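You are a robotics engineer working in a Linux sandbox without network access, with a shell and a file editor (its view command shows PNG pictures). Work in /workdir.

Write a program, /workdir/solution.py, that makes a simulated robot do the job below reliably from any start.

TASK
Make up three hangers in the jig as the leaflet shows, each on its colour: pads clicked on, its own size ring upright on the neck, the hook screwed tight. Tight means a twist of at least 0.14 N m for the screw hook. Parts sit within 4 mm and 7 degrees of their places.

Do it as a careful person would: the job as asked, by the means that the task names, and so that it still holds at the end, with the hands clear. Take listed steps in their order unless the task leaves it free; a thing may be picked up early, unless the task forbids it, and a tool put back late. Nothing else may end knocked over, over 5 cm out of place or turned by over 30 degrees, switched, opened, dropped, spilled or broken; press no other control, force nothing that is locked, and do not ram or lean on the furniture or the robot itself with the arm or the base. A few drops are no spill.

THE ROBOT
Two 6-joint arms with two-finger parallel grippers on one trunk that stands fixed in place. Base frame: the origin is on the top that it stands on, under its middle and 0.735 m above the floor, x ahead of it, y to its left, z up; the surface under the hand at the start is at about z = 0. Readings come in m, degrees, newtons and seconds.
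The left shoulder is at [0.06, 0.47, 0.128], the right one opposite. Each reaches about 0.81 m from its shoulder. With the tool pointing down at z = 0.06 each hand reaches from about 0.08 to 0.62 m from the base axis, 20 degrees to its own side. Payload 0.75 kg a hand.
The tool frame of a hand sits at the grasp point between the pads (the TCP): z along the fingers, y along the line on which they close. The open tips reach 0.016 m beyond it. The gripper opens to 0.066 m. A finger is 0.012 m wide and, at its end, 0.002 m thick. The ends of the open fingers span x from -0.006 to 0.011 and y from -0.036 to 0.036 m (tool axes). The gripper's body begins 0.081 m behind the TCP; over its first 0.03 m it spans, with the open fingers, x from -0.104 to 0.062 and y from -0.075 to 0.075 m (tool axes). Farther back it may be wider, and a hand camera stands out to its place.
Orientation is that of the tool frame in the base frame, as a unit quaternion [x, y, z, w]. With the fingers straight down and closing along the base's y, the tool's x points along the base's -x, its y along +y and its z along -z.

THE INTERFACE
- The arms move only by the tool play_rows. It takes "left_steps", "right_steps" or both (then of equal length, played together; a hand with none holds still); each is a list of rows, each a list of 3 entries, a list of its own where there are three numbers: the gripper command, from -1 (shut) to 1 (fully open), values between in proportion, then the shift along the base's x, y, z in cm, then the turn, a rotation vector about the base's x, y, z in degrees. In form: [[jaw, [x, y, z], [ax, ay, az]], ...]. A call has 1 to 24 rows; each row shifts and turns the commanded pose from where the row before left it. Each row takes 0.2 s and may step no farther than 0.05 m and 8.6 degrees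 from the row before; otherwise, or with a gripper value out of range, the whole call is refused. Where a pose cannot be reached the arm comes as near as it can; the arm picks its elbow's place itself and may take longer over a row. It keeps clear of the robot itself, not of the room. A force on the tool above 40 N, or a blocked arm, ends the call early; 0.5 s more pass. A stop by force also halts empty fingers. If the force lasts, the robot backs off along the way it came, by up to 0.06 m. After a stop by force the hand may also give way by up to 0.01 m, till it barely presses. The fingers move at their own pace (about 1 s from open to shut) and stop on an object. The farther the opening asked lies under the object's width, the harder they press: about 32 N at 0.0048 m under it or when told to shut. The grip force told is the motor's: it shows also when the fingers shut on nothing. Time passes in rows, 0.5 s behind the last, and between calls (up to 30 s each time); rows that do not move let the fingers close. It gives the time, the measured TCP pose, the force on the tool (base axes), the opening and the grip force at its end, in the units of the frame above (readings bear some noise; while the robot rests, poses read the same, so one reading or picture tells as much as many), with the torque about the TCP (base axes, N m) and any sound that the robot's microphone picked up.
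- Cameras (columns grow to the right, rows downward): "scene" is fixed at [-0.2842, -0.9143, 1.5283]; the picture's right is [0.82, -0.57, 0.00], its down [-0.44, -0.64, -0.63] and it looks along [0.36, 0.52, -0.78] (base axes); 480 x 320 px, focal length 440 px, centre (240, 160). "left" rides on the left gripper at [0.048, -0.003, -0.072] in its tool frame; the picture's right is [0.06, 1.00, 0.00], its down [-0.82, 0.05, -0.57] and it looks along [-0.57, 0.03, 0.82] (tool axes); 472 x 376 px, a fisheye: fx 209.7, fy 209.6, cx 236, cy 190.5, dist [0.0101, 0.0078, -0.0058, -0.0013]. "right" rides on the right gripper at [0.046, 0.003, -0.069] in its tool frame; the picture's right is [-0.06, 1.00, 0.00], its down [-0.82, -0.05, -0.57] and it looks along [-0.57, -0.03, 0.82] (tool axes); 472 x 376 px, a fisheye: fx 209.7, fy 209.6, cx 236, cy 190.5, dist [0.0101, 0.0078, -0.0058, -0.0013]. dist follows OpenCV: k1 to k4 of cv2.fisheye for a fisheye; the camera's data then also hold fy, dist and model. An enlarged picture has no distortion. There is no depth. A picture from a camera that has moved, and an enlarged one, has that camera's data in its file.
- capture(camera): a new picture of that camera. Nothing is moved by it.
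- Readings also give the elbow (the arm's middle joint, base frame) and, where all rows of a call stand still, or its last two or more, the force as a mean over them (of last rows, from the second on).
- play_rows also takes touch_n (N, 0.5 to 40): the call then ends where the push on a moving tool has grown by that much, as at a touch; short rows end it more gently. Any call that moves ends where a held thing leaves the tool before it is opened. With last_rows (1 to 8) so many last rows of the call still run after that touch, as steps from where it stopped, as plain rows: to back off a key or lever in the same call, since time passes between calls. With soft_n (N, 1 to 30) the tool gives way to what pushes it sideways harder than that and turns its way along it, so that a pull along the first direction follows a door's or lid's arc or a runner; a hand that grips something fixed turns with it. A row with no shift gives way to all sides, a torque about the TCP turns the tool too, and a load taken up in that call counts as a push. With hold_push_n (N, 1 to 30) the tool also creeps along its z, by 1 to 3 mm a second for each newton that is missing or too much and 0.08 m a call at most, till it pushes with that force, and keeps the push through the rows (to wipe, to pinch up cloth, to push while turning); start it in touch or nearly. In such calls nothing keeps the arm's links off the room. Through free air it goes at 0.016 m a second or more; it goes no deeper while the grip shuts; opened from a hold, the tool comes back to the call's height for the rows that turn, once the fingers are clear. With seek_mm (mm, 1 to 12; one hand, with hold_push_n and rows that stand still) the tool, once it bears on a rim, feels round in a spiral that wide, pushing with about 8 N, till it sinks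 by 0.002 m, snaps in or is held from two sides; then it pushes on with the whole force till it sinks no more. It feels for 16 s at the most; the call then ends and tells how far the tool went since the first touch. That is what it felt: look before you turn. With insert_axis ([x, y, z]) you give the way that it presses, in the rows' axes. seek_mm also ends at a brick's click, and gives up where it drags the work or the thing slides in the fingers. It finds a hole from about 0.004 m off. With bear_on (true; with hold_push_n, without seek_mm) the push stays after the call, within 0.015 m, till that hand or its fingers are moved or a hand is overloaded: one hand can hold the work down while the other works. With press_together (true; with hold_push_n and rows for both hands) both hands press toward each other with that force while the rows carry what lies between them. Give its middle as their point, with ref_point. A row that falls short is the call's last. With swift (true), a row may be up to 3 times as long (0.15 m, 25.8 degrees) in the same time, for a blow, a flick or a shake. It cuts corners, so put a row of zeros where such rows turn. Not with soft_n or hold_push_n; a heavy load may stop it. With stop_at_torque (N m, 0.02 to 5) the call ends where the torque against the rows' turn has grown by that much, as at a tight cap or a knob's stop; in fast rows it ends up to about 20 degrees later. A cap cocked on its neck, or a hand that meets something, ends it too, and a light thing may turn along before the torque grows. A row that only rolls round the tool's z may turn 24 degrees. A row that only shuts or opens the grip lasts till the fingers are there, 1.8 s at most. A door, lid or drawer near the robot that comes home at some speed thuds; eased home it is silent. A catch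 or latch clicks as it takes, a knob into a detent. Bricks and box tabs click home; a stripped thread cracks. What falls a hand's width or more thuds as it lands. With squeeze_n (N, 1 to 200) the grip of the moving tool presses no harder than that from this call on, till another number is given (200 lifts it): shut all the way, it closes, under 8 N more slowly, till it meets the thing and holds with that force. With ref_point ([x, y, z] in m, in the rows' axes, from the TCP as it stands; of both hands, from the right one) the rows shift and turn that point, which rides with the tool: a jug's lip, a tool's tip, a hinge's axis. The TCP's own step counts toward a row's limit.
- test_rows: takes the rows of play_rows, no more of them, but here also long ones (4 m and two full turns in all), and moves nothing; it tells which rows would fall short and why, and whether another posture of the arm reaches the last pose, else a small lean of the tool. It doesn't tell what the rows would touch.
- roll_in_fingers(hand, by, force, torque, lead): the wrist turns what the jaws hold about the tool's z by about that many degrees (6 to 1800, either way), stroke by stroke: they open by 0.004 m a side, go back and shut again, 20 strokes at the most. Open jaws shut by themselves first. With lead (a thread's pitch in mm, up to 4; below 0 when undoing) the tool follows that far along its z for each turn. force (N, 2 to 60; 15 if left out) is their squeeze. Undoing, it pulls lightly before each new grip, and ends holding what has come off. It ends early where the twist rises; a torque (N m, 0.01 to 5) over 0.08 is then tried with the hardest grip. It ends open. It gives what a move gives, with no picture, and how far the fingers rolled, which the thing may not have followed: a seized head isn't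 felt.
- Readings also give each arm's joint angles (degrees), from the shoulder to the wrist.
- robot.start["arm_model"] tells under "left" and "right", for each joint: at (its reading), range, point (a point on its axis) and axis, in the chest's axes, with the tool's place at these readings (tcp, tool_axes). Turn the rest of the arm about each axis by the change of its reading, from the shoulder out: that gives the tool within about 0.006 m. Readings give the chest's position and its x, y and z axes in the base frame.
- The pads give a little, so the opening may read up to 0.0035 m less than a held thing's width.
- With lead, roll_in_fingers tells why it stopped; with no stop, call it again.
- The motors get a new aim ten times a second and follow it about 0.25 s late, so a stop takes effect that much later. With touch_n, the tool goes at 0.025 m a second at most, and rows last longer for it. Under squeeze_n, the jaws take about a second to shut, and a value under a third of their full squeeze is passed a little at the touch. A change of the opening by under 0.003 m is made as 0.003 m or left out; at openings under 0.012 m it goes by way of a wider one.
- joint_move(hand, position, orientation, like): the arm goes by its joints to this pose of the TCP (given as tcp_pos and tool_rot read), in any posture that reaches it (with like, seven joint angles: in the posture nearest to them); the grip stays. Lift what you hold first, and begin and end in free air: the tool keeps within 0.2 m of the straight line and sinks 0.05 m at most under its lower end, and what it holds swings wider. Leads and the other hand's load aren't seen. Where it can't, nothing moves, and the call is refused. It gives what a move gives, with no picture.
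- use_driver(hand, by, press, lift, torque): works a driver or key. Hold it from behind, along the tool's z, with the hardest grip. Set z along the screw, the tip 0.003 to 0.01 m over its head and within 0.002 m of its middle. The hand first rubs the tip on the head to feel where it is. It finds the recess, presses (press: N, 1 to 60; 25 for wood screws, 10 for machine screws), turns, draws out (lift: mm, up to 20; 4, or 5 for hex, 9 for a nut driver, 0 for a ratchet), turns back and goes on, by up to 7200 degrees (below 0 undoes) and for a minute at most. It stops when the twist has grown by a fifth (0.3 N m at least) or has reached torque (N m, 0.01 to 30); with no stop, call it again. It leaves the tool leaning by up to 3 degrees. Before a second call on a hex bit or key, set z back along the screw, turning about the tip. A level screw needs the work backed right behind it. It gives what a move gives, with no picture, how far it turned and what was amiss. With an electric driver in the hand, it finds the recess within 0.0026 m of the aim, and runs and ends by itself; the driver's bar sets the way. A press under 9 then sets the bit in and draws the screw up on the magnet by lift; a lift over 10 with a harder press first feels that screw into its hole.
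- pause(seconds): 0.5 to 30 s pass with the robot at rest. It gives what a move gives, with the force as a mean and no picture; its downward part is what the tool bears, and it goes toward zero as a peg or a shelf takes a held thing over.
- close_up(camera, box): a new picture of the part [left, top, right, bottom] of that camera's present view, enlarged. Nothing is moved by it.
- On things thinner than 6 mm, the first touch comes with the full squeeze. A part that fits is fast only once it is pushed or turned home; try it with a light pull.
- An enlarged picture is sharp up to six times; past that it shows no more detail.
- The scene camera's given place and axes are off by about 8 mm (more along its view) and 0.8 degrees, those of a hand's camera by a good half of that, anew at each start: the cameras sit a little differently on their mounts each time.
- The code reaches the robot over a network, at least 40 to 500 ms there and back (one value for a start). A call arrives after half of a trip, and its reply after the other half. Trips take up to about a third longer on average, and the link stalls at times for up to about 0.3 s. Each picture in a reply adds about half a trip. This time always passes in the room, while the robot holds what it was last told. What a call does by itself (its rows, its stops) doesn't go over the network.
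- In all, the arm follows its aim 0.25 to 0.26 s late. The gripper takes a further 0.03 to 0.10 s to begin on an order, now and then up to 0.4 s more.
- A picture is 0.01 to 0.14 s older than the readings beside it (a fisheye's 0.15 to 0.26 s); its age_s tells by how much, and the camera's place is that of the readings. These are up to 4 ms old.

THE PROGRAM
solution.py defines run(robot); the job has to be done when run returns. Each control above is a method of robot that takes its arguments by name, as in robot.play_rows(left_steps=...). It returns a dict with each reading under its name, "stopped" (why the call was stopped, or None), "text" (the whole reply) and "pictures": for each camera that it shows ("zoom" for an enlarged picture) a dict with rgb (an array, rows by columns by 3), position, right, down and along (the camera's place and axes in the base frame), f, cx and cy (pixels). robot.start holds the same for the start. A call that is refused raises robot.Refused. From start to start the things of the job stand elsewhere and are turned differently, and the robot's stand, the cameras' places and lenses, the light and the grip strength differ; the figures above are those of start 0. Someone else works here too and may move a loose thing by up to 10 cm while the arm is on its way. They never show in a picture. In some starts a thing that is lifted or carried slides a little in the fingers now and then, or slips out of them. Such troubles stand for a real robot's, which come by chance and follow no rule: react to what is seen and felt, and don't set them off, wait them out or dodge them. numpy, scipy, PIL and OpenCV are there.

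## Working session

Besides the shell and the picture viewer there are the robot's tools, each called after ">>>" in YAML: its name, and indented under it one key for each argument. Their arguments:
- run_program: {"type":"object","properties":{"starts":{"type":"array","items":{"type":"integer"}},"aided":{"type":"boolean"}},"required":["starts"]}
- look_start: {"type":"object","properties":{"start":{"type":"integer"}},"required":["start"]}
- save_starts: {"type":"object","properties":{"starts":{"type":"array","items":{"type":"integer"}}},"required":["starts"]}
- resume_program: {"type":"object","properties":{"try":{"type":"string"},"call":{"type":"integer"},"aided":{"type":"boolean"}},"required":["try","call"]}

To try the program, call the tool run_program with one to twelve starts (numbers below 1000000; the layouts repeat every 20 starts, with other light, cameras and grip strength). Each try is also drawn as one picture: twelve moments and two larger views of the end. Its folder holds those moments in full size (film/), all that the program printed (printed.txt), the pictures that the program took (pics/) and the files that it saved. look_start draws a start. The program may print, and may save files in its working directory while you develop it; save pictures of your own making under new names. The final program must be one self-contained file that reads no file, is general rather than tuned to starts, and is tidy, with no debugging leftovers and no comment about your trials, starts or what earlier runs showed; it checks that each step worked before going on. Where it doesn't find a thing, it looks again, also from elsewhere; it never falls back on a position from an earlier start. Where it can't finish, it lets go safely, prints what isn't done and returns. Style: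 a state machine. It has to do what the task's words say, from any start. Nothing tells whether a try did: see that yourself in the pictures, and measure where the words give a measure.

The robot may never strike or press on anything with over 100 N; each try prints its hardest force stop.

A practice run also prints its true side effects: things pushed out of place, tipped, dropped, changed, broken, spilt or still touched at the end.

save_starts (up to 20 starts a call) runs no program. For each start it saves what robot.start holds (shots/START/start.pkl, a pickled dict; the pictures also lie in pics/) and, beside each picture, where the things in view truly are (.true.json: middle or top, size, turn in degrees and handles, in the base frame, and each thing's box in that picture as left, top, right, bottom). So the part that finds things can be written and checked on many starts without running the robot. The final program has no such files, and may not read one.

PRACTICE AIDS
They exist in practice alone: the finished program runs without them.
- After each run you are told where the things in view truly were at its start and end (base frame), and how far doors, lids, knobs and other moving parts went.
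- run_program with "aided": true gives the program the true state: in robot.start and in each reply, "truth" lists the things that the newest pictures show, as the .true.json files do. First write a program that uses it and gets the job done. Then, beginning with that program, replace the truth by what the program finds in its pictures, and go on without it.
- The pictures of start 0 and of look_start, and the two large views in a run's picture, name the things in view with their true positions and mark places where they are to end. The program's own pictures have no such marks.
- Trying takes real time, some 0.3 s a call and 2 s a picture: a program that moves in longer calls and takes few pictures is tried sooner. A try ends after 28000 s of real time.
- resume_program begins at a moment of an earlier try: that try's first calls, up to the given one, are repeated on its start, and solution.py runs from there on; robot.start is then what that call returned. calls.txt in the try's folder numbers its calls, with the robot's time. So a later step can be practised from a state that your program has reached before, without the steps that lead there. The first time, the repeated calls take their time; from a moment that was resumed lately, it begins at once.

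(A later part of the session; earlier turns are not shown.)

```bash
cd /workdir; cat src/i_find.py src/j_plan.py
```

```text
from h_kinds import *  # DEV


# ---------------------------------------------------------------------------------------------
# Hints of parts in a picture
# ---------------------------------------------------------------------------------------------

CELL = 1.25 * MM
WHY = [[(6, 9), (7.6, 4.2), (9.3, 9)], [(7.6, 4.2), (7.6, 0.4)]]
LETTERING = {
    YELLOW: [[(0.9, 6.5), (0.9, 7.8), (2.4, 8.7), (4, 7.8), (4, 6), (1, 2.5), (0.9, 0.8), (4.3, 0.8)], *WHY],
    RED: [[(3.5, 0.4), (3.5, 9), (2.9, 9), (0.6, 2.5), (4.5, 2.5)], *WHY],
    BLUE: [[(4, 7.2), (4, 8), (2.5, 8.7), (0.9, 7.8), (0.9, 1.6), (2.5, 0.7), (4.1, 1.6), (4.1, 4.3), (2.8, 5),
            (0.9, 4.3)], *WHY]}


class Overhead:
    """What a view shows of the table round a spot, redrawn as seen from straight above."""

    SIZE = 360

    def __init__(self, view, spot, height):
        steps = (np.arange(self.SIZE) - self.SIZE / 2) * CELL
        self.points = np.stack(np.broadcast_arrays(spot[0] + steps, spot[1] + steps[:, None], height), -1)
        pixels = view.pixels(self.points)
        self.rgb = view.colours(pixels)
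        self.clear = view.shows(pixels) & (np.linalg.norm((self.points - spot)[..., :2], axis=-1) < 0.2)

    def leave_out(self, hidden):
        """Blanks what a test of points finds hidden."""
        coarse = self.points[1::3, 1::3]
        blank = hidden(coarse.reshape(-1, 3)).reshape(coarse.shape[:2])
        self.clear &= ~blank.repeat(3, 0).repeat(3, 1)

    def matches(self, field, patterns, least, allowed=True):
        """Where a field of complex values agrees with one of the patterns: the spot and the pattern."""
        spectrum = np.fft.fft2((field * self.clear).astype(np.complex64))
        scores = []
        for points, values in patterns:
            kernel = np.zeros(field.shape, np.complex64)
            np.add.at(kernel, tuple(np.rint(points / CELL).astype(int).T[::-1]), values / len(values))
            scores.append(np.fft.ifft2(spectrum * np.fft.fft2(kernel).conj()).real)
        best = np.max(scores, 0)
        peaks = np.argwhere((best == cv2.dilate(best, np.ones((21, 21)))) & (best > least) & self.clear & allowed)
        peaks = sorted(map(tuple, peaks), key=lambda peak: -best[peak])[:8]
        return [(self.points[peak], int(np.argmax([score[peak] for score in scores]))) for peak in peaks]

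    def pads(self):
        """Pale patches of a pad's outline: their spots, each with the ways the pad may be turned."""
        yaws = range(0, 180, 15)
        patterns = [trace(pad_plan()[[*range(40), 0]], spin(Z * yaw)) for yaw in yaws]
        slopes = gradient(tint(self.rgb, PALE))
        red, _, blue = np.moveaxis(cv2.blur(self.rgb, (13, 13)), -1, 0)
        cream = (red > 0.95 * blue) & (red < 1.6 * blue) & (blue > 1.12 * np.median(blue[self.clear]))
        return [(spot, [turn(Z * yaws[n]) @ rest[:3, :3] for rest in PAD_KIND.rests])
                for spot, n in self.matches(blurred(-slopes / (np.abs(slopes) + 0.02), 1), patterns, 0.33, cream)]

    def hooks(self):
        """Thin lines of a hook's form: their spots, each with the way the hook is turned."""
        turns = [turn(Z * yaw) @ rest[:3, :3] for rest in HOOK_KIND.rests for yaw in range(0, 360, 8)]
        patterns = []
        for rotation in turns:
            place = pose(rotation=rotation) @ pose(-HOOK_KIND.middle)
            lines = trace(np.vstack([-Z * STUB, wire_path()]), place), trace([(-10, 0, 1.5), (10, 0, 1.5)], place)
            points, rights = map(np.concatenate, zip(*lines))
            patterns.append((points, rights ** 2))
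        shade = (100 * np.log((self.rgb[..., 2] + 22) / 22)).astype(np.uint8)
        slopes = gradient((shade - cv2.medianBlur(shade, 11).astype(np.float32)) / 100) ** 2
        field = blurred(slopes, 1.2) / (blurred(np.abs(slopes), 1.2).real + 0.003)
        return [(spot, [turns[n]]) for spot, n in self.matches(field, patterns, 0.44)]


def blurred(field, sigma):
    real, imaginary = (cv2.GaussianBlur(np.float32(part), (0, 0), sigma) for part in (field.real, field.imag))
    return real + 1j * imaginary


def gradient(image):
    image = cv2.GaussianBlur(image, (0, 0), 0.6)
    return (cv2.Sobel(image, cv2.CV_32F, 1, 0) + 1j * cv2.Sobel(image, cv2.CV_32F, 0, 1)) / 4


def trace(corners, place):
    """Points along a line on a shape as seen from above, and the direction to the right of each."""
    flat = put(place, np.asarray(corners) * MM)[:, :2]
    points, rights = [], []
    for a, b in zip(flat, flat[1:]):
        count = math.ceil(norm(b - a) / CELL)
        points += list(np.linspace(a, b, count, endpoint=False))
        rights += [-1j * complex(*unit(b - a))] * count
    return np.array(points), np.array(rights)


def hanger_places(view, blob, ground):
    """The poses of a hanger whose ends are those of a patch of its colour."""
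    flat = view.on_level(blob, np.median(ground.level(view.on_level(blob, 0.04))) + 14 * MM)
    along = flat @ np.linalg.svd(flat - flat.mean(0), full_matrices=False)[2][0]
    if not 0.2 < np.ptp(along) < 0.33:
        return []
    first, last = flat[along < along.min() + 8 * MM].mean(0), flat[along > along.max() - 8 * MM].mean(0)
    way = unit(last - first)
    middles = [(first + last) / 2] + [first + 0.136 * way, last - 0.136 * way] * int(np.ptp(along) < 0.265)
    upright, flat = (rest[:3, :3] for rest in HANGER_KIND.rests)
    return [pose(middle, turn(Z * heading(way)) @ rotation) @ pose(-Z * 14 * MM)
            for middle in middles for rotation in (upright, flat, turn(Z * 180) @ flat)]


def hook_score(fit, scale):
    """How well the worst stretches of a hook show: by their rims, and as grey bands that stand out.

    The rim of polished wire mirrors what lies behind it, so that its edges alone tell too little.
    """
    outline = fit.outlines[0]
    height = outline.local[:, 2] / MM
    radius = np.where(height < 0, 3, WIRE)[:, None]
    steps = (np.linspace(-1, 1, 23) * (radius + 2.3) - radius) * MM * scale
    line = outline.pixels[:, None] + steps[..., None] * outline.across[:, None]
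    rgb = np.mean([outline.view.colours(line + t * MM * scale * outline.along[:, None]) for t in (-0.3, 0, 0.3)], 0)
    shade = np.log(rgb.sum(2) + 30)
    sides, inner = np.stack([shade[:, :4], shade[:, -4:]], 1), shade[:, 7:-7]
    contrast = np.maximum(inner.max(1) - sides.mean(2).max(1), sides.mean(2).min(1) - inner.min(1))
    gleam = rgb[np.arange(len(rgb)), 7 + inner.argmax(1)]
    band = (contrast > 0.06 + np.ptp(sides, axis=2).min(1)) & (np.ptp(gleam, axis=1) < 0.15 * (gleam.sum(1) + 30))

    def shares(found, stretches):
        chosen = [(height > low) & (height < high) for low, high in stretches]
        return sorted(found[rows].mean() for rows in chosen if rows.sum() > 6) or [0.0]

    return (0.65 * shares(fit.misses < max(0.9 * MM * scale, 1.5), ((-13, 32), (32, 80)))[0]
            + 0.35 * np.mean(shares(band, ((-11, -1), (6, 21), (23, 35), (35, 80)))[:2]))


def lettering_sense(view, ring):
    """1 where a view shows the ring's lettering upright, -1 where upside down, 0 where it cannot tell."""
    step = 0.25
    label = np.zeros((44, 48), np.float32)
    for stroke in LETTERING[ring.colour]:
        cv2.polylines(label, [np.int32((np.multiply(stroke, (1, -1)) + (0.9, 10.1)) / step)], False, 1, 6)
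    label = cv2.GaussianBlur(label, (0, 0), 1.2)
    around = np.arange(0, 7.5, step / RING_RADIUS)
    outward = np.column_stack([np.cos(around), np.sin(around), 0 * around])
    heights = np.arange(RING_TOP - 0.8, 0.7, -step)
    wall = put(ring.place, (outward * RING_RADIUS + heights[:, None, None] * Z) * MM)
    pixels = view.pixels(wall)
    seen = (unit(view.frame[:3, 3] - wall) * (outward @ ring.place[:3, :3].T)).sum(-1) > 0.2
    seen &= view.shows(pixels) & ~view.screened(wall.reshape(-1, 3)).reshape(seen.shape)
    whole = cv2.matchTemplate(np.float32(seen), np.ones_like(label), cv2.TM_CCORR) > 0.92 * label.size
    ink = np.float32(-tint(view.colours(pixels), ring.colour))
    up, down = ((cv2.matchTemplate(ink, np.ascontiguousarray(form), cv2.TM_CCOEFF_NORMED) * whole).max()
                for form in (label, label[::-1, ::-1]))
    return int(np.sign(up - down)) if max(up, down) > 0.6 and abs(up - down) > 0.12 else 0


# ---------------------------------------------------------------------------------------------
# What stands where
# ---------------------------------------------------------------------------------------------

class Scene:
    def __init__(self, arms):
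        left, right = (arm.kinematics.shoulder[:3, 3] for arm in arms)
        base = pose((left + right) / 2 * (X + Y), turn(Z * (heading(left - right) - 90)))
        self.ground = Room([(BENCH, np.eye(4)), (SURROUNDINGS, np.eye(4)),
                            (STAND, base @ pose(-X * SHOULDERS["left"]))])
        self.parts = []

    def items(self, *without):
        return [(part.shape, part.place) for part in self.parts if part not in without]

    def room(self, *without):
        return Room(self.items(*without), self.ground)

    def lacks(self, kind, colour):
        known = sum(part.kind is kind and part.colour == colour for part in self.parts)
        return known < kind.count / len(kind.shapes)

    def missing(self):
        return [(kind, colour) for kind in KINDS for colour in kind.shapes if self.lacks(kind, colour)]

    def hidden(self, view, points):
        """Which points lie behind or within things that are known."""
        hidden = view.screened(points)
        for shape, place in [(SURROUNDINGS, np.eye(4)), *self.items()]:
            back = inv(place)
            hidden |= shape.blocks(put(back, points), put(back, view.frame[:3, 3]), 2 * MM)
        return hidden

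    def match(self, view, part, places, shift, tilt, reach, loose=False, axes=None):
        """Fits a part from each of the poses, and moves it to the best fit if that is good.

        shift (m) and tilt (degrees) are the doubt of the poses, in the given axes or the world's;
        reach (m) is the width of the search.
        A loose part is expected to be at rest on what stands below. A pad has the same outline
        either way up, so of its poses the one that accounts for more edges is preferred.
        """
        kind = part.kind
        scale = view.focal[0] / norm(put(places[0], kind.middle) - view.frame[:3, 3])
        reaches = [max(reach * scale / 2 ** n, 3) for n in range(5) if n < 3 or reach * scale / 2 ** n > 2]
        spread = np.concatenate([np.broadcast_to(shift, 3), np.broadcast_to(tilt, 3)])
        near = [(other.shape, other.place) for other in self.parts
                if other is not part and norm(other.centre - places[0][:3, 3]) < 0.2]

        def fitted(place, reaches, pitch=5, spread=spread):
            pivot = pose(put(place, kind.middle), axes)
            fit = Fit([view], [(part.shape, inv(pivot) @ place)], pivot, spread, reaches, near, pitch=pitch)
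            fit.place = tidy(fit.motion @ place)
            fit.score = fit.share if fit.count < 25 or kind is not HOOK_KIND else hook_score(fit, scale)
            fit.rank = fit.score + 0.3 * math.log(fit.count + 1) * (loose and kind is PAD_KIND)
            return fit

        if len(places) > 3:
            rough = sorted((fitted(place, reaches[:3], 12) for place in places), key=lambda fit: -fit.rank)
            places, reaches = [fit.place for fit in rough[:3]], reaches[1:]
        fit = max((fitted(place, reaches) for place in places), key=lambda fit: fit.rank)
        if loose and kind is not HANGER_KIND:
            place = self.resting(view, kind, fit.place[:3, :3], put(fit.place, kind.middle), self.ground)
            rested = fitted(place, reaches[-3:], spread=np.array([2 * MM, 2 * MM, 0.15 * MM, 0.4, 0.4, 6]))
            fit = rested if rested.score > fit.score - 0.08 else fit
        fit.good = fit.score > kind.least_share and fit.count > 24
        if fit.good:
            part.place = fit.place
        return fit

    def resting(self, view, kind, rotation, spot, room):
        """The pose at rest of a part whose middle a view shows in line with a spot."""
        pixel = view.pixels(spot)
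        place = kind.laid(rotation, spot * (X + Y) + Z * room.level(spot))
        for _ in range(2):
            centre = view.on_level(pixel, put(place, kind.middle)[2])
            place = kind.settled(pose(centre, rotation) @ pose(-kind.middle), room)
        return place

    def examine(self, arm, kind, colour, places, view=None):
        """Looks closely at what may be a part. If it is one, and a new one, takes it in and returns it."""
        part = Part(kind, colour, places[0])
        if not self.lacks(kind, colour) or self.hidden(view or arm.view, put(places[0], kind.points)).mean() > 0.35:
            return None
        view = view or arm.look(np.vstack([put(place, kind.hull) for place in places]))
        fit = self.match(view, part, places, 5 * MM, 8, 14 * MM if kind is HANGER_KIND else 6 * MM, True)
        if not fit.good or self.hidden(view, put(part.place, kind.points)).mean() > 0.5:
            return None
        self.parts.append(part)
        self.read_top(view, part)
        return part

    def read_top(self, view, part):
        if not part.top_known:
            sense = lettering_sense(view, part)
            part.top_known = sense != 0
            if sense < 0:
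                part.place = part.place @ about(part.kind.middle, turn(X * 180))

    def paint_of(self, view, colour, bridge):
        """The patches of a colour that nothing known accounts for, joined over gaps of so many pixels."""
        mask = painted(cv2.GaussianBlur(view.rgb.astype(np.float32), (0, 0), 0.8), colour)
        pixels = np.argwhere(mask)[:, ::-1]
        on_plate = np.abs(view.on_level(pixels, PLATE_TOP * MM) / MM - X * PATCHES[colour] * PITCH)
        known = self.hidden(view, view.on_level(pixels, 0)) | (on_plate[:, :2] < (23, 48)).all(1)
        mask[tuple(pixels[known | ~view.shows(pixels)].T[::-1])] = False
        joined = blobs(cv2.dilate(np.uint8(mask), np.ones((bridge, bridge))), 1)
        patches = [blob[mask[blob[:, 1], blob[:, 0]]] for blob in joined]
        return sorted((patch for patch in patches if len(patch) > 40), key=len, reverse=True)

    def search(self, arm, spot, heights):
        """Looks, from where the arm is, for the missing parts round a spot, at about these heights."""
        whole = arm.overview(self.items())
        for colour in PATCHES:
            for bridge in (5, 31):
                for blob in self.paint_of(whole, colour, bridge)[:2] * self.lacks(HANGER_KIND, colour):
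                    places = hanger_places(whole, blob, self.ground)
                    if places:
                        self.examine(arm, HANGER_KIND, colour, places, whole)
        room = self.room()
        turns = [np.eye(3)] + [turn(Z * yaw) @ turn(X * 90) for yaw in range(0, 180, 30)]
        for colour in PATCHES:
            for blob in self.paint_of(whole, colour, 3) * self.lacks(RING_KIND, colour):
                flat = whole.on_level(blob, 15 * MM)
                middle = (flat.min(0) + flat.max(0)) / 2
                if 18 * MM < np.ptp(flat, axis=0).max() < 45 * MM and norm(middle - spot) < 0.24:
                    places = [self.resting(whole, RING_KIND, rotation, middle, room) for rotation in turns]
                    tilted = [about(put(places[0], RING_KIND.middle), turn(turn(Z * yaw) @ X * 33)) @ places[0]
                              for yaw in range(0, 360, 60)]
                    self.examine(arm, RING_KIND, colour, places + tilted)
        if self.lacks(PAD_KIND, ANY) or self.lacks(HOOK_KIND, ANY):
            for view, height in itertools.product((arm.look(spot[None], 260), whole), heights):
                overhead = Overhead(view, spot, height)
                for kind, hints in ((PAD_KIND, overhead.pads), (HOOK_KIND, overhead.hooks)):
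                    if self.lacks(kind, ANY):
                        overhead.leave_out(lambda points: self.hidden(view, points))
                        for middle, turns in hints():
                            self.examine(arm, kind, ANY, [self.resting(view, kind, r, middle, room) for r in turns])
            self.search_sockets(arm, whole, spot)

    def search_sockets(self, arm, view, spot):
        """A hook that stands in a socket hides the socket's wooden top."""
        for x, y in SOCKETS:
            top = np.array([x, y, SOCKET_TOP]) * MM
            rim = top + circle(6.5, 0, 12) * MM
            pixels = view.pixels(rim)
            if norm(top - spot) < 0.2 and view.shows(pixels).all() and not self.hidden(view, rim).any():
                red, _, blue = view.colours(pixels[None])[0].T
                if np.median(red / (blue + 1)) < 1.7:
                    self.examine(arm, HOOK_KIND, ANY, [pose(top, turn(Z * yaw)) for yaw in range(0, 360, 20)])
from i_find import *  # DEV


# ---------------------------------------------------------------------------------------------
# Choosing an arm and a grip, and a place to set a part down where one grip will not do
# ---------------------------------------------------------------------------------------------

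APPROACH = 0.035
REGRIP = 4.0
REST_SPOTS = np.array([(-222, 0), (-222, -90), (-222, 90), (-60, -230), (40, -250), (-90, -330), (0, 240), (10, -350),
                       (-222, -200), (0, 330), (-225, 200), (-235, -300)]) * MM
ASLANT = spin(X * 30)
PROPS = [*(((-BOARD[0] - 10.6, y, 0), 90) for y in range(-330, 271, 30)),
         *(((end * 95.3, y, BOARD_TOP), end * 90) for end in (-1, 1) for y in RACK)]


def strain(arm, room, tools, width):
    """How ill each tool pose suits the arm for taking or leaving a thing that wide; inf where it cannot."""
    flat = tools.reshape(-1, 4, 4)
    costs = np.full(len(flat), np.inf)
    chosen = np.flatnonzero(flat[:, 2, 2] < -0.1)
    ways = np.stack([flat[chosen], backed(flat[chosen], APPROACH), lifted(flat[chosen], APPROACH)])
    joints = arm.kinematics.joints(ways)
    slack = leeway(joints).min(0)
    for first in range(0, len(chosen), 2000):
        batch = first + np.flatnonzero(slack[first:first + 2000] > 1)
        for way, margin, under in ((0, 1 * MM, 0), (1, 3 * MM, 2 * MM), (2, 3 * MM, 2 * MM)):
            batch = batch[arm.clear(room, joints[way, batch], width + 7 * MM, margin, under)]
        roomy = arm.clear(room, joints[0, batch], width + 14 * MM, 4 * MM, 0)
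        lean = np.degrees(np.arccos(-flat[chosen[batch], 2, 2].clip(-1, 1)))
        stretch = (62 - joints[:, batch, 2].min(0)).clip(0)
        costs[chosen[batch]] = (lean / 35) ** 2 + 2 * ~roomy + 4 / (1 + slack[batch] / 2) + (stretch / 8) ** 2
    return costs.reshape(tools.shape[:-2])


def grip_costs(arms, room, kind, places):
    """The strain for each place of a part, each arm and each grip."""
    costs = np.empty((len(places), len(arms), len(kind.grips)))
    for (n, arm), width in itertools.product(enumerate(arms), np.unique(kind.widths)):
        chosen = kind.widths == width
        costs[:, n, chosen] = strain(arm, room, places[:, None] @ kind.grips[chosen], width)
    return costs


def aslant(places):
    return np.isclose(places[..., 2, 2], ASLANT[2, 2])


def propped_places(room, ground):
    """Poses of a pad on its side, in which the board's edge or the rack keeps it from rolling onto its dome."""
    places = [PAD_KIND.laid(turn(Z * yaw) @ turn(X * 90), np.multiply(spot, MM)) for spot, yaw in PROPS]
    return [place for place in places
            if (room.level(put(place, PAD_KIND.points), 0.012) == ground.level(put(place, PAD_KIND.points), 0.012)).all()]


def rest_places(room, ground, kind, spots=5):
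    """Poses in which a part can be left on free and level spots. A pad may be left to tip onto its feet."""
    places = []
    for spot in REST_SPOTS:
        level = float(ground.level(spot))
        free = []
        for rest in kind.rests[:2] + [ASLANT] * (kind is PAD_KIND):
            span = 360 // len(kind.twins) if abs(rest[2, 2]) > 0.99 else 360
            for yaw in range(0, span, 30):
                place = kind.laid(turn(Z * yaw) @ rest[:3, :3], np.append(spot, level))
                points = put(place, kind.points)
                if room.level(points, 0.02).max() < level + MM and ground.level(points).min() > level - MM:
                    free.append(place)
        places += [free] * bool(free)
    return np.reshape(sum(places[:spots], propped_places(room, ground) if kind is PAD_KIND else []), (-1, 4, 4))


def ease(arms, room, part):
    """The least strain with which a part can be taken."""
    return (grip_costs(arms, room, part.kind, part.place[None]) + part.kind.costs).min()


class Move:
    """One part taken with one grip, to be left at a goal: its seat if final, else a place to rest."""

    def __init__(self, cost, part, arm, grip, goal, final):
        self.cost, self.part, self.arm, self.goal, self.final = cost, part, arm, goal, final
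        self.grip, self.width = part.kind.grips[grip], part.kind.widths[grip]
        self.origin, self.unloadings = part.place, 0


def plan_move(arms, scene, parts, goals=np.zeros((0, 4, 4))):
    """The best next move to bring one of the parts to one of the goals.

    Without goals, the part is only to be got out of the way. None if there is no move.
    A grip on bare wire will do to move a part aside, but is too unsteady for fitting it.
    """
    kind, room = parts[0].kind, scene.room(*parts)
    takes = np.array([grip_costs(arms, scene.room(part), kind, part.place[None])[0] for part in parts]) + kind.costs

    def with_twins(costs):
        return np.min([costs[..., alike] for alike in kind.alike], 0)

    def best(places, leaves, final):
        if not len(places):
            return Move(np.inf, parts[0], None, 0, None, final)
        totals = takes[:, None] + leaves
        part, place, arm, grip = np.unravel_index(np.argmin(totals), totals.shape)
        return Move(totals.min(), parts[part], arms[arm], grip, places[place], final)

    leaves = with_twins(grip_costs(arms, room, kind, goals)) + np.where(kind.widths < 5 * MM, np.inf, 0)
    move = best(goals, leaves, True)
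    if move.cost > takes.min() + REGRIP + 2 + leaves.min(initial=np.inf) or not np.isfinite(move.cost):
        rests = rest_places(scene.room(), scene.ground, kind)
        retakes = grip_costs(arms, room, kind, rests)
        stops = values = with_twins(retakes) + REGRIP * aslant(rests)[:, None, None]
        onward = leaves.min(0, initial=np.inf)
        for _ in range(3 * bool(len(goals))):
            values = stops + (retakes + kind.costs + onward).min((1, 2), keepdims=True) + REGRIP
            onward = np.minimum(onward, values.min(0, initial=np.inf))
        move = min(move, best(rests, values, False), key=lambda option: option.cost)
    return move if np.isfinite(move.cost) else None


def crown(arm, room, hook):
    """The cost and the tool pose for turning a hook: the slot between the fingers over the top of its loop."""
    top = put(hook.place, Z * (LOOP_AT + LOOP_RADIUS) * MM)
    outward = unit((top - arm.kinematics.shoulder[:3, 3]) * (X + Y))
    for lean in range(0, 41, 2):
        along = turn(np.cross(outward, Z) * lean) @ -Z
        closing = unit(np.cross(along, hook.place[:3, 0]))
        tools = np.array([pose(top - along * 6 * MM, np.column_stack([np.cross(y, along), y, along]))
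                          for y in (closing, -closing)])
        joints = arm.kinematics.joints(tools)
        first = np.argmin(np.where(joints[:, 5] < JOINT_LOW[5], np.inf, joints[:, 5]))
        stroke = np.linspace(joints[first], joints[first] * (1 - JOINT[5]) + JOINT[5] * JOINT_HIGH[5], 12)
        raised = arm.kinematics.joints(lifted(tools[first], APPROACH))
        if joints[first, 2] > 62 and leeway(raised) > -1 and arm.clear(room, stroke, 0.025, 2 * MM).all():
            return lean, tools[first]
    return np.inf, None
```

```bash
cd /workdir; cat src/d_parts.py; sed -n 1,217p src/b_vision.py; cat dev/tr.sh dev/vs.sh dev/stub.sh
```

```text
from c_models import *  # DEV


# ---------------------------------------------------------------------------------------------
# The parts. Each has z up as it sits in the finished hanger, and x along the hanger.
# ---------------------------------------------------------------------------------------------

NECK_TOP, COLLAR_TOP, PEG_AT, PEG_TOP, ARM_TOP = 88.2, 72.3, 114.0, 33.0, 26.0
CHANNEL_TOP, PAD_TOP, PAD_END = 9.0, 21.0, 22.76
RING_RADIUS, RING_TOP = 13.5, 14.6
STUB, LOOP_AT, LOOP_RADIUS, WIRE = 12.0, 50.0, 21.0, 2.1


def make_hanger(colour):
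    hanger = Shape(1.5)
    sections = [(13, 44.2, 72, 5.87), (22, 42.5, 70.2, 5.87), (31, 38, 65.5, 5.87), (42, 29.8, 57, 5.87),
                (55, 18.2, 44.6, 5.87), (66, 9.1, 35.6, 5.87), (74, 4.3, 30.3, 5.87), (82, 1.4, 27.1, 5.87),
                (90, 0, ARM_TOP, 5.87), (136, 0, ARM_TOP, 5.87), (140, 2.8, 21.7, 4.74)]
    bevel = 0.84
    half = np.array([[(x, side * y, z) for side in (1, -1) for y, z in (
        (wide - bevel, low), (wide, low + bevel), (wide, high - bevel), (wide - bevel, high))[::side]]
        for x, low, high, wide in sections])
    loops = np.concatenate([half[::-1] * [-1, 1, 1], half])
    hanger.loft(loops, colour, 60, solid=False)
    for pair in zip(loops, loops[1:]):
        hanger.lump(pair)
    hanger.lathe([(11.04, 68.2), (11.04, COLLAR_TOP)], ANY, spacing=0.7)
    hanger.lathe([(7.46, COLLAR_TOP - 1), (7.46, NECK_TOP)], ANY, spacing=0.7)
    hanger.mark(circle(3.38, NECK_TOP, 16), DARK, 0.7)
    for end in (-1, 1):
        hanger.lathe([(3, ARM_TOP - 1), (3, PEG_TOP - 1.5), (2, PEG_TOP)], ANY, (end * PEG_AT, 0, 0), 16, spacing=0.7)
    return hanger


def pad_plan():
    way = circle(1, 0, 40) @ turn(Z * 4.5)
    return way * (np.abs(way) ** 3.5).sum(1, keepdims=True) ** (-1 / 3.5) * (22.9, 17, 0)


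def make_pad():
    pad = Shape(2.5)
    plan = pad_plan()
    loops = np.array([plan * scale + Z * z for scale, z in ((0.97, 0), (1, 11.1), (0.8, 17.9), (0.5, 19.9), (0.1, PAD_TOP))])
    pad.loft(loops, PALE, 70, solid=False)
    pad.samples = pad.samples[(np.abs(pad.samples[:, 1]) > 6.7 * MM) | (pad.samples[:, 2] > CHANNEL_TOP * MM)]
    for side in (-1, 1):
        mouth = np.array([(side * PAD_END, y, z) for y, z in ((-6.5, 0), (-6.5, CHANNEL_TOP), (6.5, CHANNEL_TOP), (6.5, 0))])
        pad.edges(mouth[:-1], mouth[1:], np.tile(side * X, (3, 1)), np.array([Y, -Z, -Y]), PALE, 1, 0.8)
        lip = np.array([(-PAD_END, side * 6.5, 0), (PAD_END, side * 6.5, 0)])
        pad.edges(lip[:1], lip[1:], -Z[None], -side * Y[None], PALE, 1, 1.5)
        foot = np.vstack([plan[side * plan[:, 1] > 6.5], lip])
        pad.lump([foot * 0.97, foot + Z * 11])
    hole = circle(3.3, CHANNEL_TOP - 0.3, 16)
    ahead = np.roll(hole, -1, 0)
    pad.edges(hole, ahead, np.tile(-Z, (16, 1)), unit((hole + ahead) * (X + Y)), DARK, 2, 0.6)
    loops[0, :, 2] = CHANNEL_TOP
    pad.lump(loops)
    return pad


def make_ring(colour):
    ring = Shape(1)
    profile = [(8.1, 0), (RING_RADIUS, 0), (RING_RADIUS, RING_TOP), (8.1, RING_TOP)]
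    ring.lathe(profile + profile[:1], colour, solid=False)
    ring.samples[np.hypot(*ring.samples[:, :2].T) < 10 * MM, 12] = ANY
    loops = np.array([circle(radius, z, 16) for radius, z in profile])
    for k in range(16):
        ring.lump(loops[:, [k - 1, k]])
    return ring


def wire_path():
    """The middle line of the hook, from the flange to the open end."""
    steps = np.radians(np.linspace(-39, 206, 13))
    loop = LOOP_RADIUS * np.column_stack([np.cos(steps), 0 * steps, np.sin(steps)]) + Z * LOOP_AT
    return np.vstack([Z * 4, Z * 22, loop])


def make_hook():
    hook = Shape(1.3)
    path = wire_path()
    legs = unit(np.diff(path, axis=0))
    along = unit(np.vstack([legs[:1], legs[1:] + legs[:-1], legs[-1:]]))
    across = np.cross(Y, along) / np.append(1, (along[1:] * legs).sum(1))[:, None]
    rim = circle(WIRE, 0, 12)
    loops = path[:, None] + rim[:, :1] * across[:, None] + rim[:, 1:2] * Y
    hook.loft(loops, METAL, 179, solid=False)
    for pair in zip(loops, loops[1:]):
        hook.lump(pair)
    hook.lathe([(10, 0), (10, 3), (3, 5)], METAL, spacing=0.7)
    hook.lathe([(2, -STUB), (3, 1.5 - STUB), (3, 0.5)], METAL, sides=16, crease=179, spacing=0.7)
    return hook


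HANGERS = {colour: make_hanger(colour) for colour in PATCHES}
RINGS = {colour: make_ring(colour) for colour in PATCHES}
PAD, HOOK = make_pad(), make_hook()
from a_geometry import *  # DEV


# ---------------------------------------------------------------------------------------------
# Pictures, and the fitting of shapes to their edges
# ---------------------------------------------------------------------------------------------

class View:
    """A picture. Its frame has x to the right, y down and z along the line of sight."""

    def __init__(self, picture):
        self.rgb = np.asarray(picture["rgb"])
        self.frame = pose(picture["position"], Rotation.from_matrix(np.column_stack(
            [picture["right"], picture["down"], picture["along"]])).as_matrix())
        self.focal = np.array([picture["f"], picture.get("fy", picture["f"])])
        self.middle = np.array([picture["cx"], picture["cy"]]) - 0.5
        self.dist = np.asarray(picture["dist"]) if picture.get("model") == "fisheye" else None
        self.height, self.width = self.rgb.shape[:2]
        self.screens = []

    def bend(self, theta):
        return theta * (1 + sum(k * theta ** (2 * n + 2) for n, k in enumerate(self.dist)))

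    def project(self, local):
        """Pixels of points that are given in the camera's frame."""
        if self.dist is None:
            scale = 1 / np.maximum(local[..., 2], 1e-4)
        else:
            radius = np.maximum(np.hypot(local[..., 0], local[..., 1]), 1e-9)
            scale = self.bend(np.minimum(np.arctan2(radius, local[..., 2]), 1.4)) / radius
        return local[..., :2] * scale[..., None] * self.focal + self.middle

    def pixels(self, points):
        return self.project(put(inv(self.frame), points))

    def rays(self, pixels):
        """Directions in the base frame."""
        flat = (np.asarray(pixels, float) - self.middle) / self.focal
        depth = np.ones(flat.shape[:-1])
        if self.dist is not None:
            radius = np.maximum(np.linalg.norm(flat, axis=-1), 1e-9)
            theta = radius.copy()
            for _ in range(4):
                theta = np.minimum(theta + radius - self.bend(theta), 1.45)
            depth = radius / np.tan(theta)
        return unit(np.concatenate([flat, depth[..., None]], -1)) @ self.frame[:3, :3].T

    def on_level(self, pixels, height):
        rays = self.rays(pixels)
        eye = self.frame[:3, 3]
        return eye + rays * ((height - eye[2]) / np.minimum(rays[..., 2:], -0.05))

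    def shows(self, pixels, border=3):
        inside = ((pixels > border) & (pixels < [self.width - 1 - border, self.height - 1 - border]))
        inside = inside.all(-1)
        if self.dist is not None:
            offset = pixels - self.middle
            inside &= (np.linalg.norm(offset, axis=-1) < 226 - border) & (offset[..., 1] < 135)
        return inside

    def screened(self, points):
        """Which points (base frame) lie behind what rides with the camera."""
        hidden = np.zeros(len(points), bool)
        for shape, place, grow in self.screens:
            back = inv(self.frame @ place)
            hidden |= shape.blocks(put(back, points), put(back, self.frame[:3, 3]), grow)
        return hidden

    def colours(self, pixels):
        pixels = pixels.astype(np.float32)
        return cv2.remap(self.rgb.astype(np.float32), pixels[..., 0], pixels[..., 1],
                         cv2.INTER_LINEAR, borderMode=cv2.BORDER_REPLICATE)


def tint(rgb, colour):
    """A measure that is higher on a thing of that colour than round it."""
    r, g, b = rgb[..., 0], rgb[..., 1], rgb[..., 2]
    total = r + g + b + 30
    if colour == PALE:
        return 0.3 * np.log(b + 10) - 0.5 * np.abs(r - b) / total
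    if colour == DARK:
        return -0.35 * np.log(total)
    if colour == WOOD:
        return (r - b) / total + 0.15 * np.log(total)
    if colour == YELLOW:
        return 1.5 * (g - b) / total + 0.05 * np.log(total)
    return (r - g) / total if colour == RED else (b - r) / total


class Outline:
    """The edges of a placed shape that a view should show."""

    def __init__(self, view, shape, place, others=(), pitch=5.0, only=None):
        self.view = view
        samples = shape.samples if only is None else shape.samples[only(shape.samples[:, :3])]
        eye = put(inv(place), view.frame[:3, 3])
        sight = unit(eye - samples[:, :3])
        face_a, face_b = (samples[:, 6:9] * sight).sum(1), (samples[:, 9:12] * sight).sum(1)
        creased = samples[:, 13]
        rim = ((face_a > 0) != (face_b > 0)) & (creased < 2)
        keep = rim | ((creased == 1) & (np.minimum(face_a, face_b) > 0.08))
        keep |= (creased == 2) & (face_a > 0.15)
        samples, rim = samples[keep], rim[keep] | (creased[keep] == 2)
        points = put(place, samples[:, :3])
        pixels = view.pixels(points)
        along = view.pixels(points + samples[:, 3:6] @ place[:3, :3].T * 1e-5) - pixels
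        length = np.linalg.norm(along, axis=1) * 1e5 * samples[:, 14]
        keep = np.flatnonzero(view.shows(pixels) & ((points - view.frame[:3, 3]) @ view.frame[:3, 2] > 0.01))
        keep = keep[np.diff(np.floor(np.cumsum(np.minimum(length[keep] / pitch, 1)) + 0.5), prepend=0) > 0]
        keep = keep[~view.screened(points[keep])]
        for other, where in ((shape, place), *others):
            back = inv(where)
            keep = keep[~other.blocks(put(back, points[keep]), put(back, view.frame[:3, 3]), -0.25 * MM)]
        samples = samples[keep]
        self.local, self.pixels, self.along = samples[:, :3], pixels[keep], unit(along[keep])
        outward = (samples[:, 6:9] * (samples[:, 13:14] < 2) + samples[:, 9:12]) @ place[:3, :3].T
        across = self.along[:, ::-1] * [1, -1]
        sense = ((view.pixels(points[keep] + outward * 1e-5) - self.pixels) * across).sum(1)
        self.across = across * np.where(sense < 0, -1, 1)[:, None]
        self.colour = np.where(rim[keep], samples[:, 12], ANY)
        scale = view.focal[0] * MM / norm(eye)
        self.calm = int(np.clip(2.2 * scale + 2, 4, 14)) if METAL in self.colour else 0

    def find(self, reach):
        """Notes the three best edges across each sample: their offsets and strengths."""
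        stride = max(1.0, reach / 14)
        count = math.ceil(reach / stride) + 4
        steps = np.arange(-count, count + 1 + self.calm) * stride
        self.offsets = self.strengths = np.zeros((0, 3))
        if not len(self.pixels):
            return
        line = self.pixels[:, None] + steps[:, None] * self.across[:, None]
        taps = np.array([-1.5, 0, 1.5]) * stride
        rgb = self.view.colours(np.concatenate([line + t * self.along[:, None] for t in taps]))
        rgb = rgb.reshape(3, len(line), -1, 3).mean(0)
        inner, outer = (rgb[:, :-4] + rgb[:, 1:-3]) / 2, (rgb[:, 3:-1] + rgb[:, 4:]) / 2
        step = 0.35 * np.linalg.norm(np.log((inner + 10) / (outer + 10)), axis=2) / math.sqrt(3)
        for colour in np.unique(self.colour[self.colour != ANY]):
            rows = self.colour == colour
            if colour != METAL:
                signed = tint(inner[rows], colour) - tint(outer[rows], colour)
                step[rows] = np.maximum(signed, 0.6 * step[rows]) if colour == PALE else signed
        middle = step[:, 1:-1]
        peaks = np.where((middle >= step[:, :-2]) & (middle > step[:, 2:]), middle, 0)
        if self.calm:
            # Polished metal has strong edges within it; its rim is the one with none farther out.
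            beyond = np.max([np.roll(middle, -k, 1) for k in range(3, self.calm + 1)], 0)
            rims = 0.015 + 0.1 * (peaks / (peaks + 0.03) - beyond / (beyond + 0.03) - 0.1)
            peaks = np.where((self.colour == METAL)[:, None], rims, peaks)
            peaks[:, -self.calm:] = 0
        peaks *= self.view.shows(line[:, 3:-3], 1)
        best = np.argsort(-peaks, 1)[:, :3]
        rows = np.arange(len(line))[:, None]
        window = rgb[rows[..., None], best[..., None] + np.arange(7)]
        first, last = window[:, :, :2].mean(2), window[:, :, -2:].mean(2)
        change = (first - last)[:, :, None]
        share = ((window - last[:, :, None]) * change).sum(3) / ((change * change).sum(3) + 1e-6)
        shift = np.clip(share[:, :, 1:-1].clip(-0.1, 1.1).sum(2) - 2.5, -1.5, 1.5)
        self.offsets = steps[best + 3] + shift * stride
        self.strengths = np.clip((peaks[rows, best] - 0.015) / 0.07, 0, 1)


class Fit:
    """Moves a pivot, and the shapes that ride on it, till their edges lie on those in the views.

    spread holds the doubt of the first guess, along (m) and about (degrees) the pivot's axes.
    reaches are the widths of the search in pixels, one for each round. parts lists the shapes
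    with their poses on the pivot, or gives that list for a view.
    """

    def __init__(self, views, parts, pivot, spread, reaches, others=(), only=None, pitch=5.0):
        sigma = np.concatenate([spread[:3], np.radians(spread[3:])])
        self.pivot = pivot = tidy(pivot)
        for reach in reaches:
            self.outlines = []
            for view in views:
                riders = parts(view) if callable(parts) else parts
                placed = [(shape, self.pivot @ place) for shape, place in riders]
                for n, (shape, place) in enumerate(placed):
                    rest = [*placed[:n], *placed[n + 1:], *others]
                    outline = Outline(view, shape, place, rest, pitch, only)
                    outline.find(reach)
                    outline.riding = put(riders[n][1], outline.local)
                    self.outlines.append(outline)
            self.count = sum(len(outline.pixels) for outline in self.outlines)
            self.share, self.doubt = 0.0, np.diag(sigma ** 2)
            self.misses = np.full(self.count, np.inf)
            if self.count < 8:
                break
            self.settle(pivot, sigma, reach)
        self.motion = self.pivot @ inv(pivot)
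        self.error = math.sqrt(np.trace(self.doubt[:3, :3]))

    def shifts(self, pivot):
        return np.concatenate([((o.view.pixels(put(pivot, o.riding)) - o.pixels) * o.across).sum(1)
                               for o in self.outlines])

    def settle(self, start, sigma, reach):
        offsets = np.concatenate([outline.offsets for outline in self.outlines])
        strengths = np.concatenate([outline.strengths for outline in self.outlines])
        origin = self.pivot
        slope = np.column_stack([self.shifts(origin @ nudge(step)) for step in np.eye(6) * 1e-5]) * 1e5
        moved = inv(start) @ origin
        before = np.concatenate([moved[:3, 3], np.radians(turn_of(moved))])
        change = np.zeros(6)
        for width in np.geomspace(max(reach / 2, 1), max(reach / 10, 0.6), 10):
            miss = offsets - (slope @ change)[:, None]
            weight = strengths * np.exp(-0.5 * (miss / width) ** 2)
            weight /= weight.sum(1, keepdims=True) + 0.1
            scale = 1 / (4 * width ** 2)
            normal = scale * (slope.T * weight.sum(1)) @ slope + np.diag(sigma ** -2.0)
            pull = scale * slope.T @ (weight * miss).sum(1) - (before + change) / sigma ** 2
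            change += np.linalg.solve(normal, pull)
        self.pivot = origin @ nudge(change)
        self.doubt = np.linalg.inv(normal)
        self.misses = np.where(strengths > 0.25, np.abs(miss), np.inf).min(1)
        self.share = float(np.mean(self.misses < max(1.5, reach / 5)))
#!/bin/bash
for f in /workdir/runs/$1_*/trace.txt; do echo "== $(echo $f | cut -d/ -f4) $(tail -1 $f) $(grep '^Not done' $f | cut -c1-150)"; awk '/^[0-9]+ t[0-9]+ /{c=$1" "$3} /TROUBLE/{print "  ",c,$0}' $f | sed 's/  TROUBLE//' | head -${2:-10}; done
#!/bin/bash
# vs.sh RUN_START cols scale n n n...
d=$(ls -d /workdir/runs/$1); c=$2; s=$3; shift 3; f=""
for n in "$@"; do f="$f $(ls $d/v/$(printf %03d $n)_*)"; done
python3 /workdir/dev/tile.py $f -c $c -s $s
#!/bin/bash
cat > /workdir/solution.py <<'E'
import sys; sys.path.insert(0,'/workdir/dev')
from harness import *
def run(robot): go(robot,stop=lambda job,name:job.troubles>=10 or job.link.robot.n>2400)
E
```

```bash
cd /workdir; cat dev/harness.py; dev/tr.sh 042 | cut -c1-170
```

```text
"""Runs the job with a trace, overlays and checkpoints."""
import sys,pickle,os,time,functools,copyreg; sys.path[:0]=['/workdir/dev']
import shutil,glob
if os.path.basename(os.getcwd())[:3].isdigit() and not os.path.exists('src'): shutil.copytree('/workdir/src','src',ignore=shutil.ignore_patterns('__pycache__'))
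sys.path.insert(0,'/workdir/src')
import k_job,i_find,f_arm,j_plan,h_kinds
from k_job import *
from lib import Log
from vis import draw
np.set_printoptions(suppress=True,linewidth=200,precision=1)
SHAPES=[BENCH,SURROUNDINGS,STAND,*FINGERS.values(),*HANGERS.values(),*RINGS.values(),PAD,HOOK,*KINDS]
class P(pickle.Pickler):
    def persistent_id(s,o):
        if isinstance(o,(Shape,Kind)):
            for n,x in enumerate(SHAPES):
                if x is o: return n
        if isinstance(o,Log): return -1
class U(pickle.Unpickler):
    def persistent_load(s,n): return SHAPES[n] if n>=0 else None
Room.__getstate__=lambda s:dict(heights=s.heights.astype(np.float32),widened={})
import gzip
def dump(job,name):
    with gzip.open(name,'wb',1) as f: P(f).dump(job)
def undump(name): return U(gzip.open(name)).load()
TR=[None]; JOB=[None]; N=[0]
def tr(*a):
    if TR[0]: print(*a,file=TR[0],flush=True)
def fmt(T): return '%s %s'%(np.round(T[:3,3]*1e3,1),np.round(turn_of(T)).astype(int))
def snap(view,items,name,text):
    N[0]+=1; os.makedirs('v',exist_ok=True)
    cv2.imwrite(f'v/{N[0]:03d}_{name}.jpg',draw(view,items,1,200/np.percentile(view.rgb,98),pitch=7,text=text)); return N[0]
_match=Scene.match
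def match(s,view,part,places,*a,**k):
    if TR[0]: os.makedirs('m',exist_ok=True); dump((view,part,list(places),a,[p for p in s.parts if p is not part],sys._getframe(1).f_code.co_name),f'm/{N[0]+1:03d}.gz')
    f=_match(s,view,part,places,*a,**k)
    n=snap(view,[(part.shape,f.place)],part.kind.name,'%.2f'%f.score)
    d=gap(places[3 if len(places)==7 else 0],f.place)
    tr('    v%d %s %s %.2f/%d at %s tilt %.0f moved %.1f/%.0f'%(n,part.kind.name,'ok' if f.good else 'NO',f.score,f.count,np.round(put(f.place,part.kind.middle)*1e3,1),angle(f.place[:3,2],Z),d[0]*1e3,d[1])); return f
Scene.match=match
_ls=i_find.lettering_sense
def ls(view,ring):
    r=_ls(view,ring); tr('      letters',r); return r
i_find.lettering_sense=ls
LAST=[None]
_ph=Job.place_hanger
def ph(s,holder,place):
    b=sys._getframe(1).f_locals.get('best')
    if b: LAST[0]=b
    return _ph(s,holder,place)
Job.place_hanger=ph
_sl=Arm.slide
def sl(s,goal,*a,**k):
    before=s.tool; r=_sl(s,goal,*a,**k); fr=sys._getframe(1)
    if TR[0]: print(s.link.robot.n,s.side,fr.f_code.co_name,fr.f_lineno-fr.f_code.co_firstlineno,*np.round(np.concatenate([goal[:3,3]-before[:3,3],s.tool[:3,3]-goal[:3,3],goal[:3,3]-s.kinematics.shoulder[:3,3]])*1e3,2),*np.round(s.joints-s.kinematics.joints(goal),3),*np.round(s.kinematics.joints(goal),2),*np.round(s.kinematics.joints(goal)-s.kinematics.joints(before),2),file=open('slides.txt','a'))
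    return r
Arm.slide=sl
_fh=Job.follow_hanger
def fh(s,holder,*views):
    if TR[0]: os.makedirs('m',exist_ok=True); dump((views,holder.part,holder.place,[p for p in s.scene.parts if p is not holder.part]),f'm/f{N[0]+1:03d}.gz')
    r=_fh(s,holder,*views); n=snap(views[-1],[(holder.part.shape,holder.part.place)],'follow','')
    tr('    v%d follow'%n,r,np.round(holder.part.place[:3,3]*1e3,1),'lean %.1f'%angle(holder.part.place[:3,2],Z),'%.2f'%LAST[0].share); return r
Job.follow_hanger=fh
_tb=Arm.take_bearings
def tb(s,view,*a,**k):
    before=s.tool; r=_tb(s,view,*a,**k)
    if JOB[0] and JOB[0].scene and (not r or gap(before,s.tool)[0]>.0006): tr('    bearings',r,'%.1f'%(gap(before,s.tool)[0]*1e3))
    return r
Arm.take_bearings=tb
_call=Link.call
def call(s,control,**kw):
    r=_call(s,control,**kw)
    if 'time' in r:
        ex=[x[:120] for x in r['text'].splitlines() if x.startswith(('heard','stopped')) or 'out of reach' in x]
        if ex: tr('    !',s.robot.n,*ex)
    return r
Link.call=call
_fg=Job.height_over_seat
def fg(s):
    import linecache; fr=sys._getframe(1)
    if fr.f_code.co_name=='has_sunk_to':
        tr('    peck',np.round((put(s.arm.tool,s.held[:3,3])-s.seat.place[:3,3])*1e3,1),s.arm.reading('ft_force'),s.arm.width)
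    return _fg(s)
Job.height_over_seat=fg
_tw=Arm.twist
def tw(s,*a):
    q=s.joints[5]; r=_tw(s,*a); tr('    twist %.0f>%.0f'%(q,s.joints[5]),r,s.width); return r
Arm.twist=tw
_sh=Arm.shift
def sh(s,*a,**k):
    r=_sh(s,*a,**k); tr('    shift',np.round(put(s.tool,TIP)*1e3,1),s.reading('ft_force')); return r
Arm.shift=sh
STATES='calibrate survey make_room read_ring choose approach grasp carry put_down insert check press screw straighten recover unload inspect finish'.split()
STOP=[lambda job,name:False]
def wrapped(name):
    f=getattr(Job,name)
    @functools.wraps(f)
    def g(s):
        rb=s.link.robot
        if name not in('calibrate','grasp','carry','approach'): dump(s,f'ck/{rb.n:04d}_{name}.gz')
        if STOP[0](s,name): tr('STOP',rb.n); return None
        tr('%d t%.0f %s'%(rb.n,s.link.readings['time'],name)); t=time.process_time()
        try: r=f(s)
        except Trouble as e: tr('  TROUBLE',e); raise
        if name in('choose','make_room') and r.__name__ in('approach','read_ring'):
            m=s.move; tr('  >',s.seat.name if name=='choose' else 'aside '+m.part.kind.name,m.arm.side,'cost %.1f'%m.cost,'final' if m.final else 'rest %s'%fmt(m.goal),'from',np.round(m.part.centre*1e3),'lean %.0f'%angle((m.part.place@m.grip)[:3,2],-Z),'cpu %.0f'%(time.process_time()-t))
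        return r
    setattr(Job,name,g)
for n in STATES: wrapped(n)
def go(robot,ck=None,state=None,stop=None):
    os.makedirs('ck',exist_ok=True); TR[0]=open('trace.txt','w')
    if stop: STOP[0]=stop
    rb=Log(robot)
    if ck:
        run,n=ck; f=sorted(glob.glob(f'/workdir/runs/{run}/ck/{n:04d}_{state or "*"}.gz'),key=os.path.getmtime)[0]
        job=undump(f); job.link.robot=rb; rb.n=n; state=f.split('_',2)[-1][:-3]
    else: job=Job(rb); state='calibrate'
    JOB[0]=job; sys.stdout=TR[0]; job.run(getattr(job,state)); dump(job,'ck/end.gz')
    tr('END t%.0f'%job.link.readings['time'],'calls',rb.n,'cpu %.0f'%time.process_time(),'troubles',job.troubles)
def spy(robot,test):
    """After each play_rows, traces the truth of the things that pass a test."""
    inner=Link.call
    def call(s,control,**kw):
        r=inner(s,control,**kw)
        if control=='play_rows':
            t=robot.capture(camera='scene').get('truth',[]); t=t['things'] if isinstance(t,dict) else t
            a=JOB[0].arm
            tr('      spy',s.robot.n,np.round(a.tool[:3,3]*1e3,1),'q6 %.0f'%a.joints[5],a.reading('ft_force'),a.reading('wrist_torque'),'w%.1f'%(a.width*1e3),' | '.join('%s %s y%s t%s'%(x['name'],np.round(np.array(x['centre'])*1e3,1),x.get('yaw'),x.get('tilt')) for x in t if test(x)))
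        return r
    Link.call=call
== 042_start60 END t2292 calls 1372 cpu 121 troubles 3 
   1153 choose  there is no way to fetch the hook of the yellow hanger
   1175 carry  the grip does not suit the goal
   1212 insert  the hook is not in the fingers
== 042_start61 END t1939 calls 1085 cpu 62 troubles 2 
   574 grasp  the hook is not in the fingers
   896 grasp  the hook is not in the fingers
== 042_start62 END t1430 calls 1029 cpu 61 troubles 0 
== 042_start63 END t1558 calls 1096 cpu 66 troubles 0 
== 042_start66 END t1844 calls 1145 cpu 111 troubles 10 Not done: hook of the yellow hanger
   639 insert  the hook is not in the fingers
   864 check  the hook of the red hanger is not where it was put
   1089 choose  there is no way to fetch the hook of the yellow hanger
   1097 choose  there is no way to fetch the hook of the yellow hanger
   1105 choose  there is no way to fetch the hook of the yellow hanger
   1113 choose  there is no way to fetch the hook of the yellow hanger
   1121 choose  there is no way to fetch the hook of the yellow hanger
   1129 choose  there is no way to fetch the hook of the yellow hanger
   1137 choose  there is no way to fetch the hook of the yellow hanger
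   1145 choose  there is no way to fetch the hook of the yellow hanger
== 042_start67 END t2009 calls 1293 cpu 83 troubles 6 Not done: hook of the blue hanger
   641 grasp  the hook is not in the fingers
   787 check  the hook of the blue hanger is off by 6.7 mm and 3 degrees
   815 check  the hook of the blue hanger is off by 7.7 mm and 2 degrees
   819 check  the hook of the blue hanger is off by 11.7 mm and 20 degrees
   822 check  the hook of the blue hanger is off by 6.6 mm and 1 degrees
   857 check  the hook of the red hanger is off by 4.9 mm and 22 degrees
== 042_start68 END t1951 calls 1034 cpu 59 troubles 0 
== 042_start71 END t2168 calls 1352 cpu 103 troubles 6 Not done: left pad of the yellow hanger
   321 carry  the arm was stopped on its way
   660 choose  there is no way to fetch the left pad of the yellow hanger
   685 choose  there is no way to fetch the left pad of the yellow hanger
   761 choose  there is no way to fetch the left pad of the yellow hanger
   770 choose  there is no way to fetch the left pad of the yellow hanger
   1198 carry  the arm was stopped on its way
== 042_start72 END t1817 calls 1086 cpu 66 troubles 0 
== 042_start73 END t1540 calls 1024 cpu 61 troubles 0 
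```

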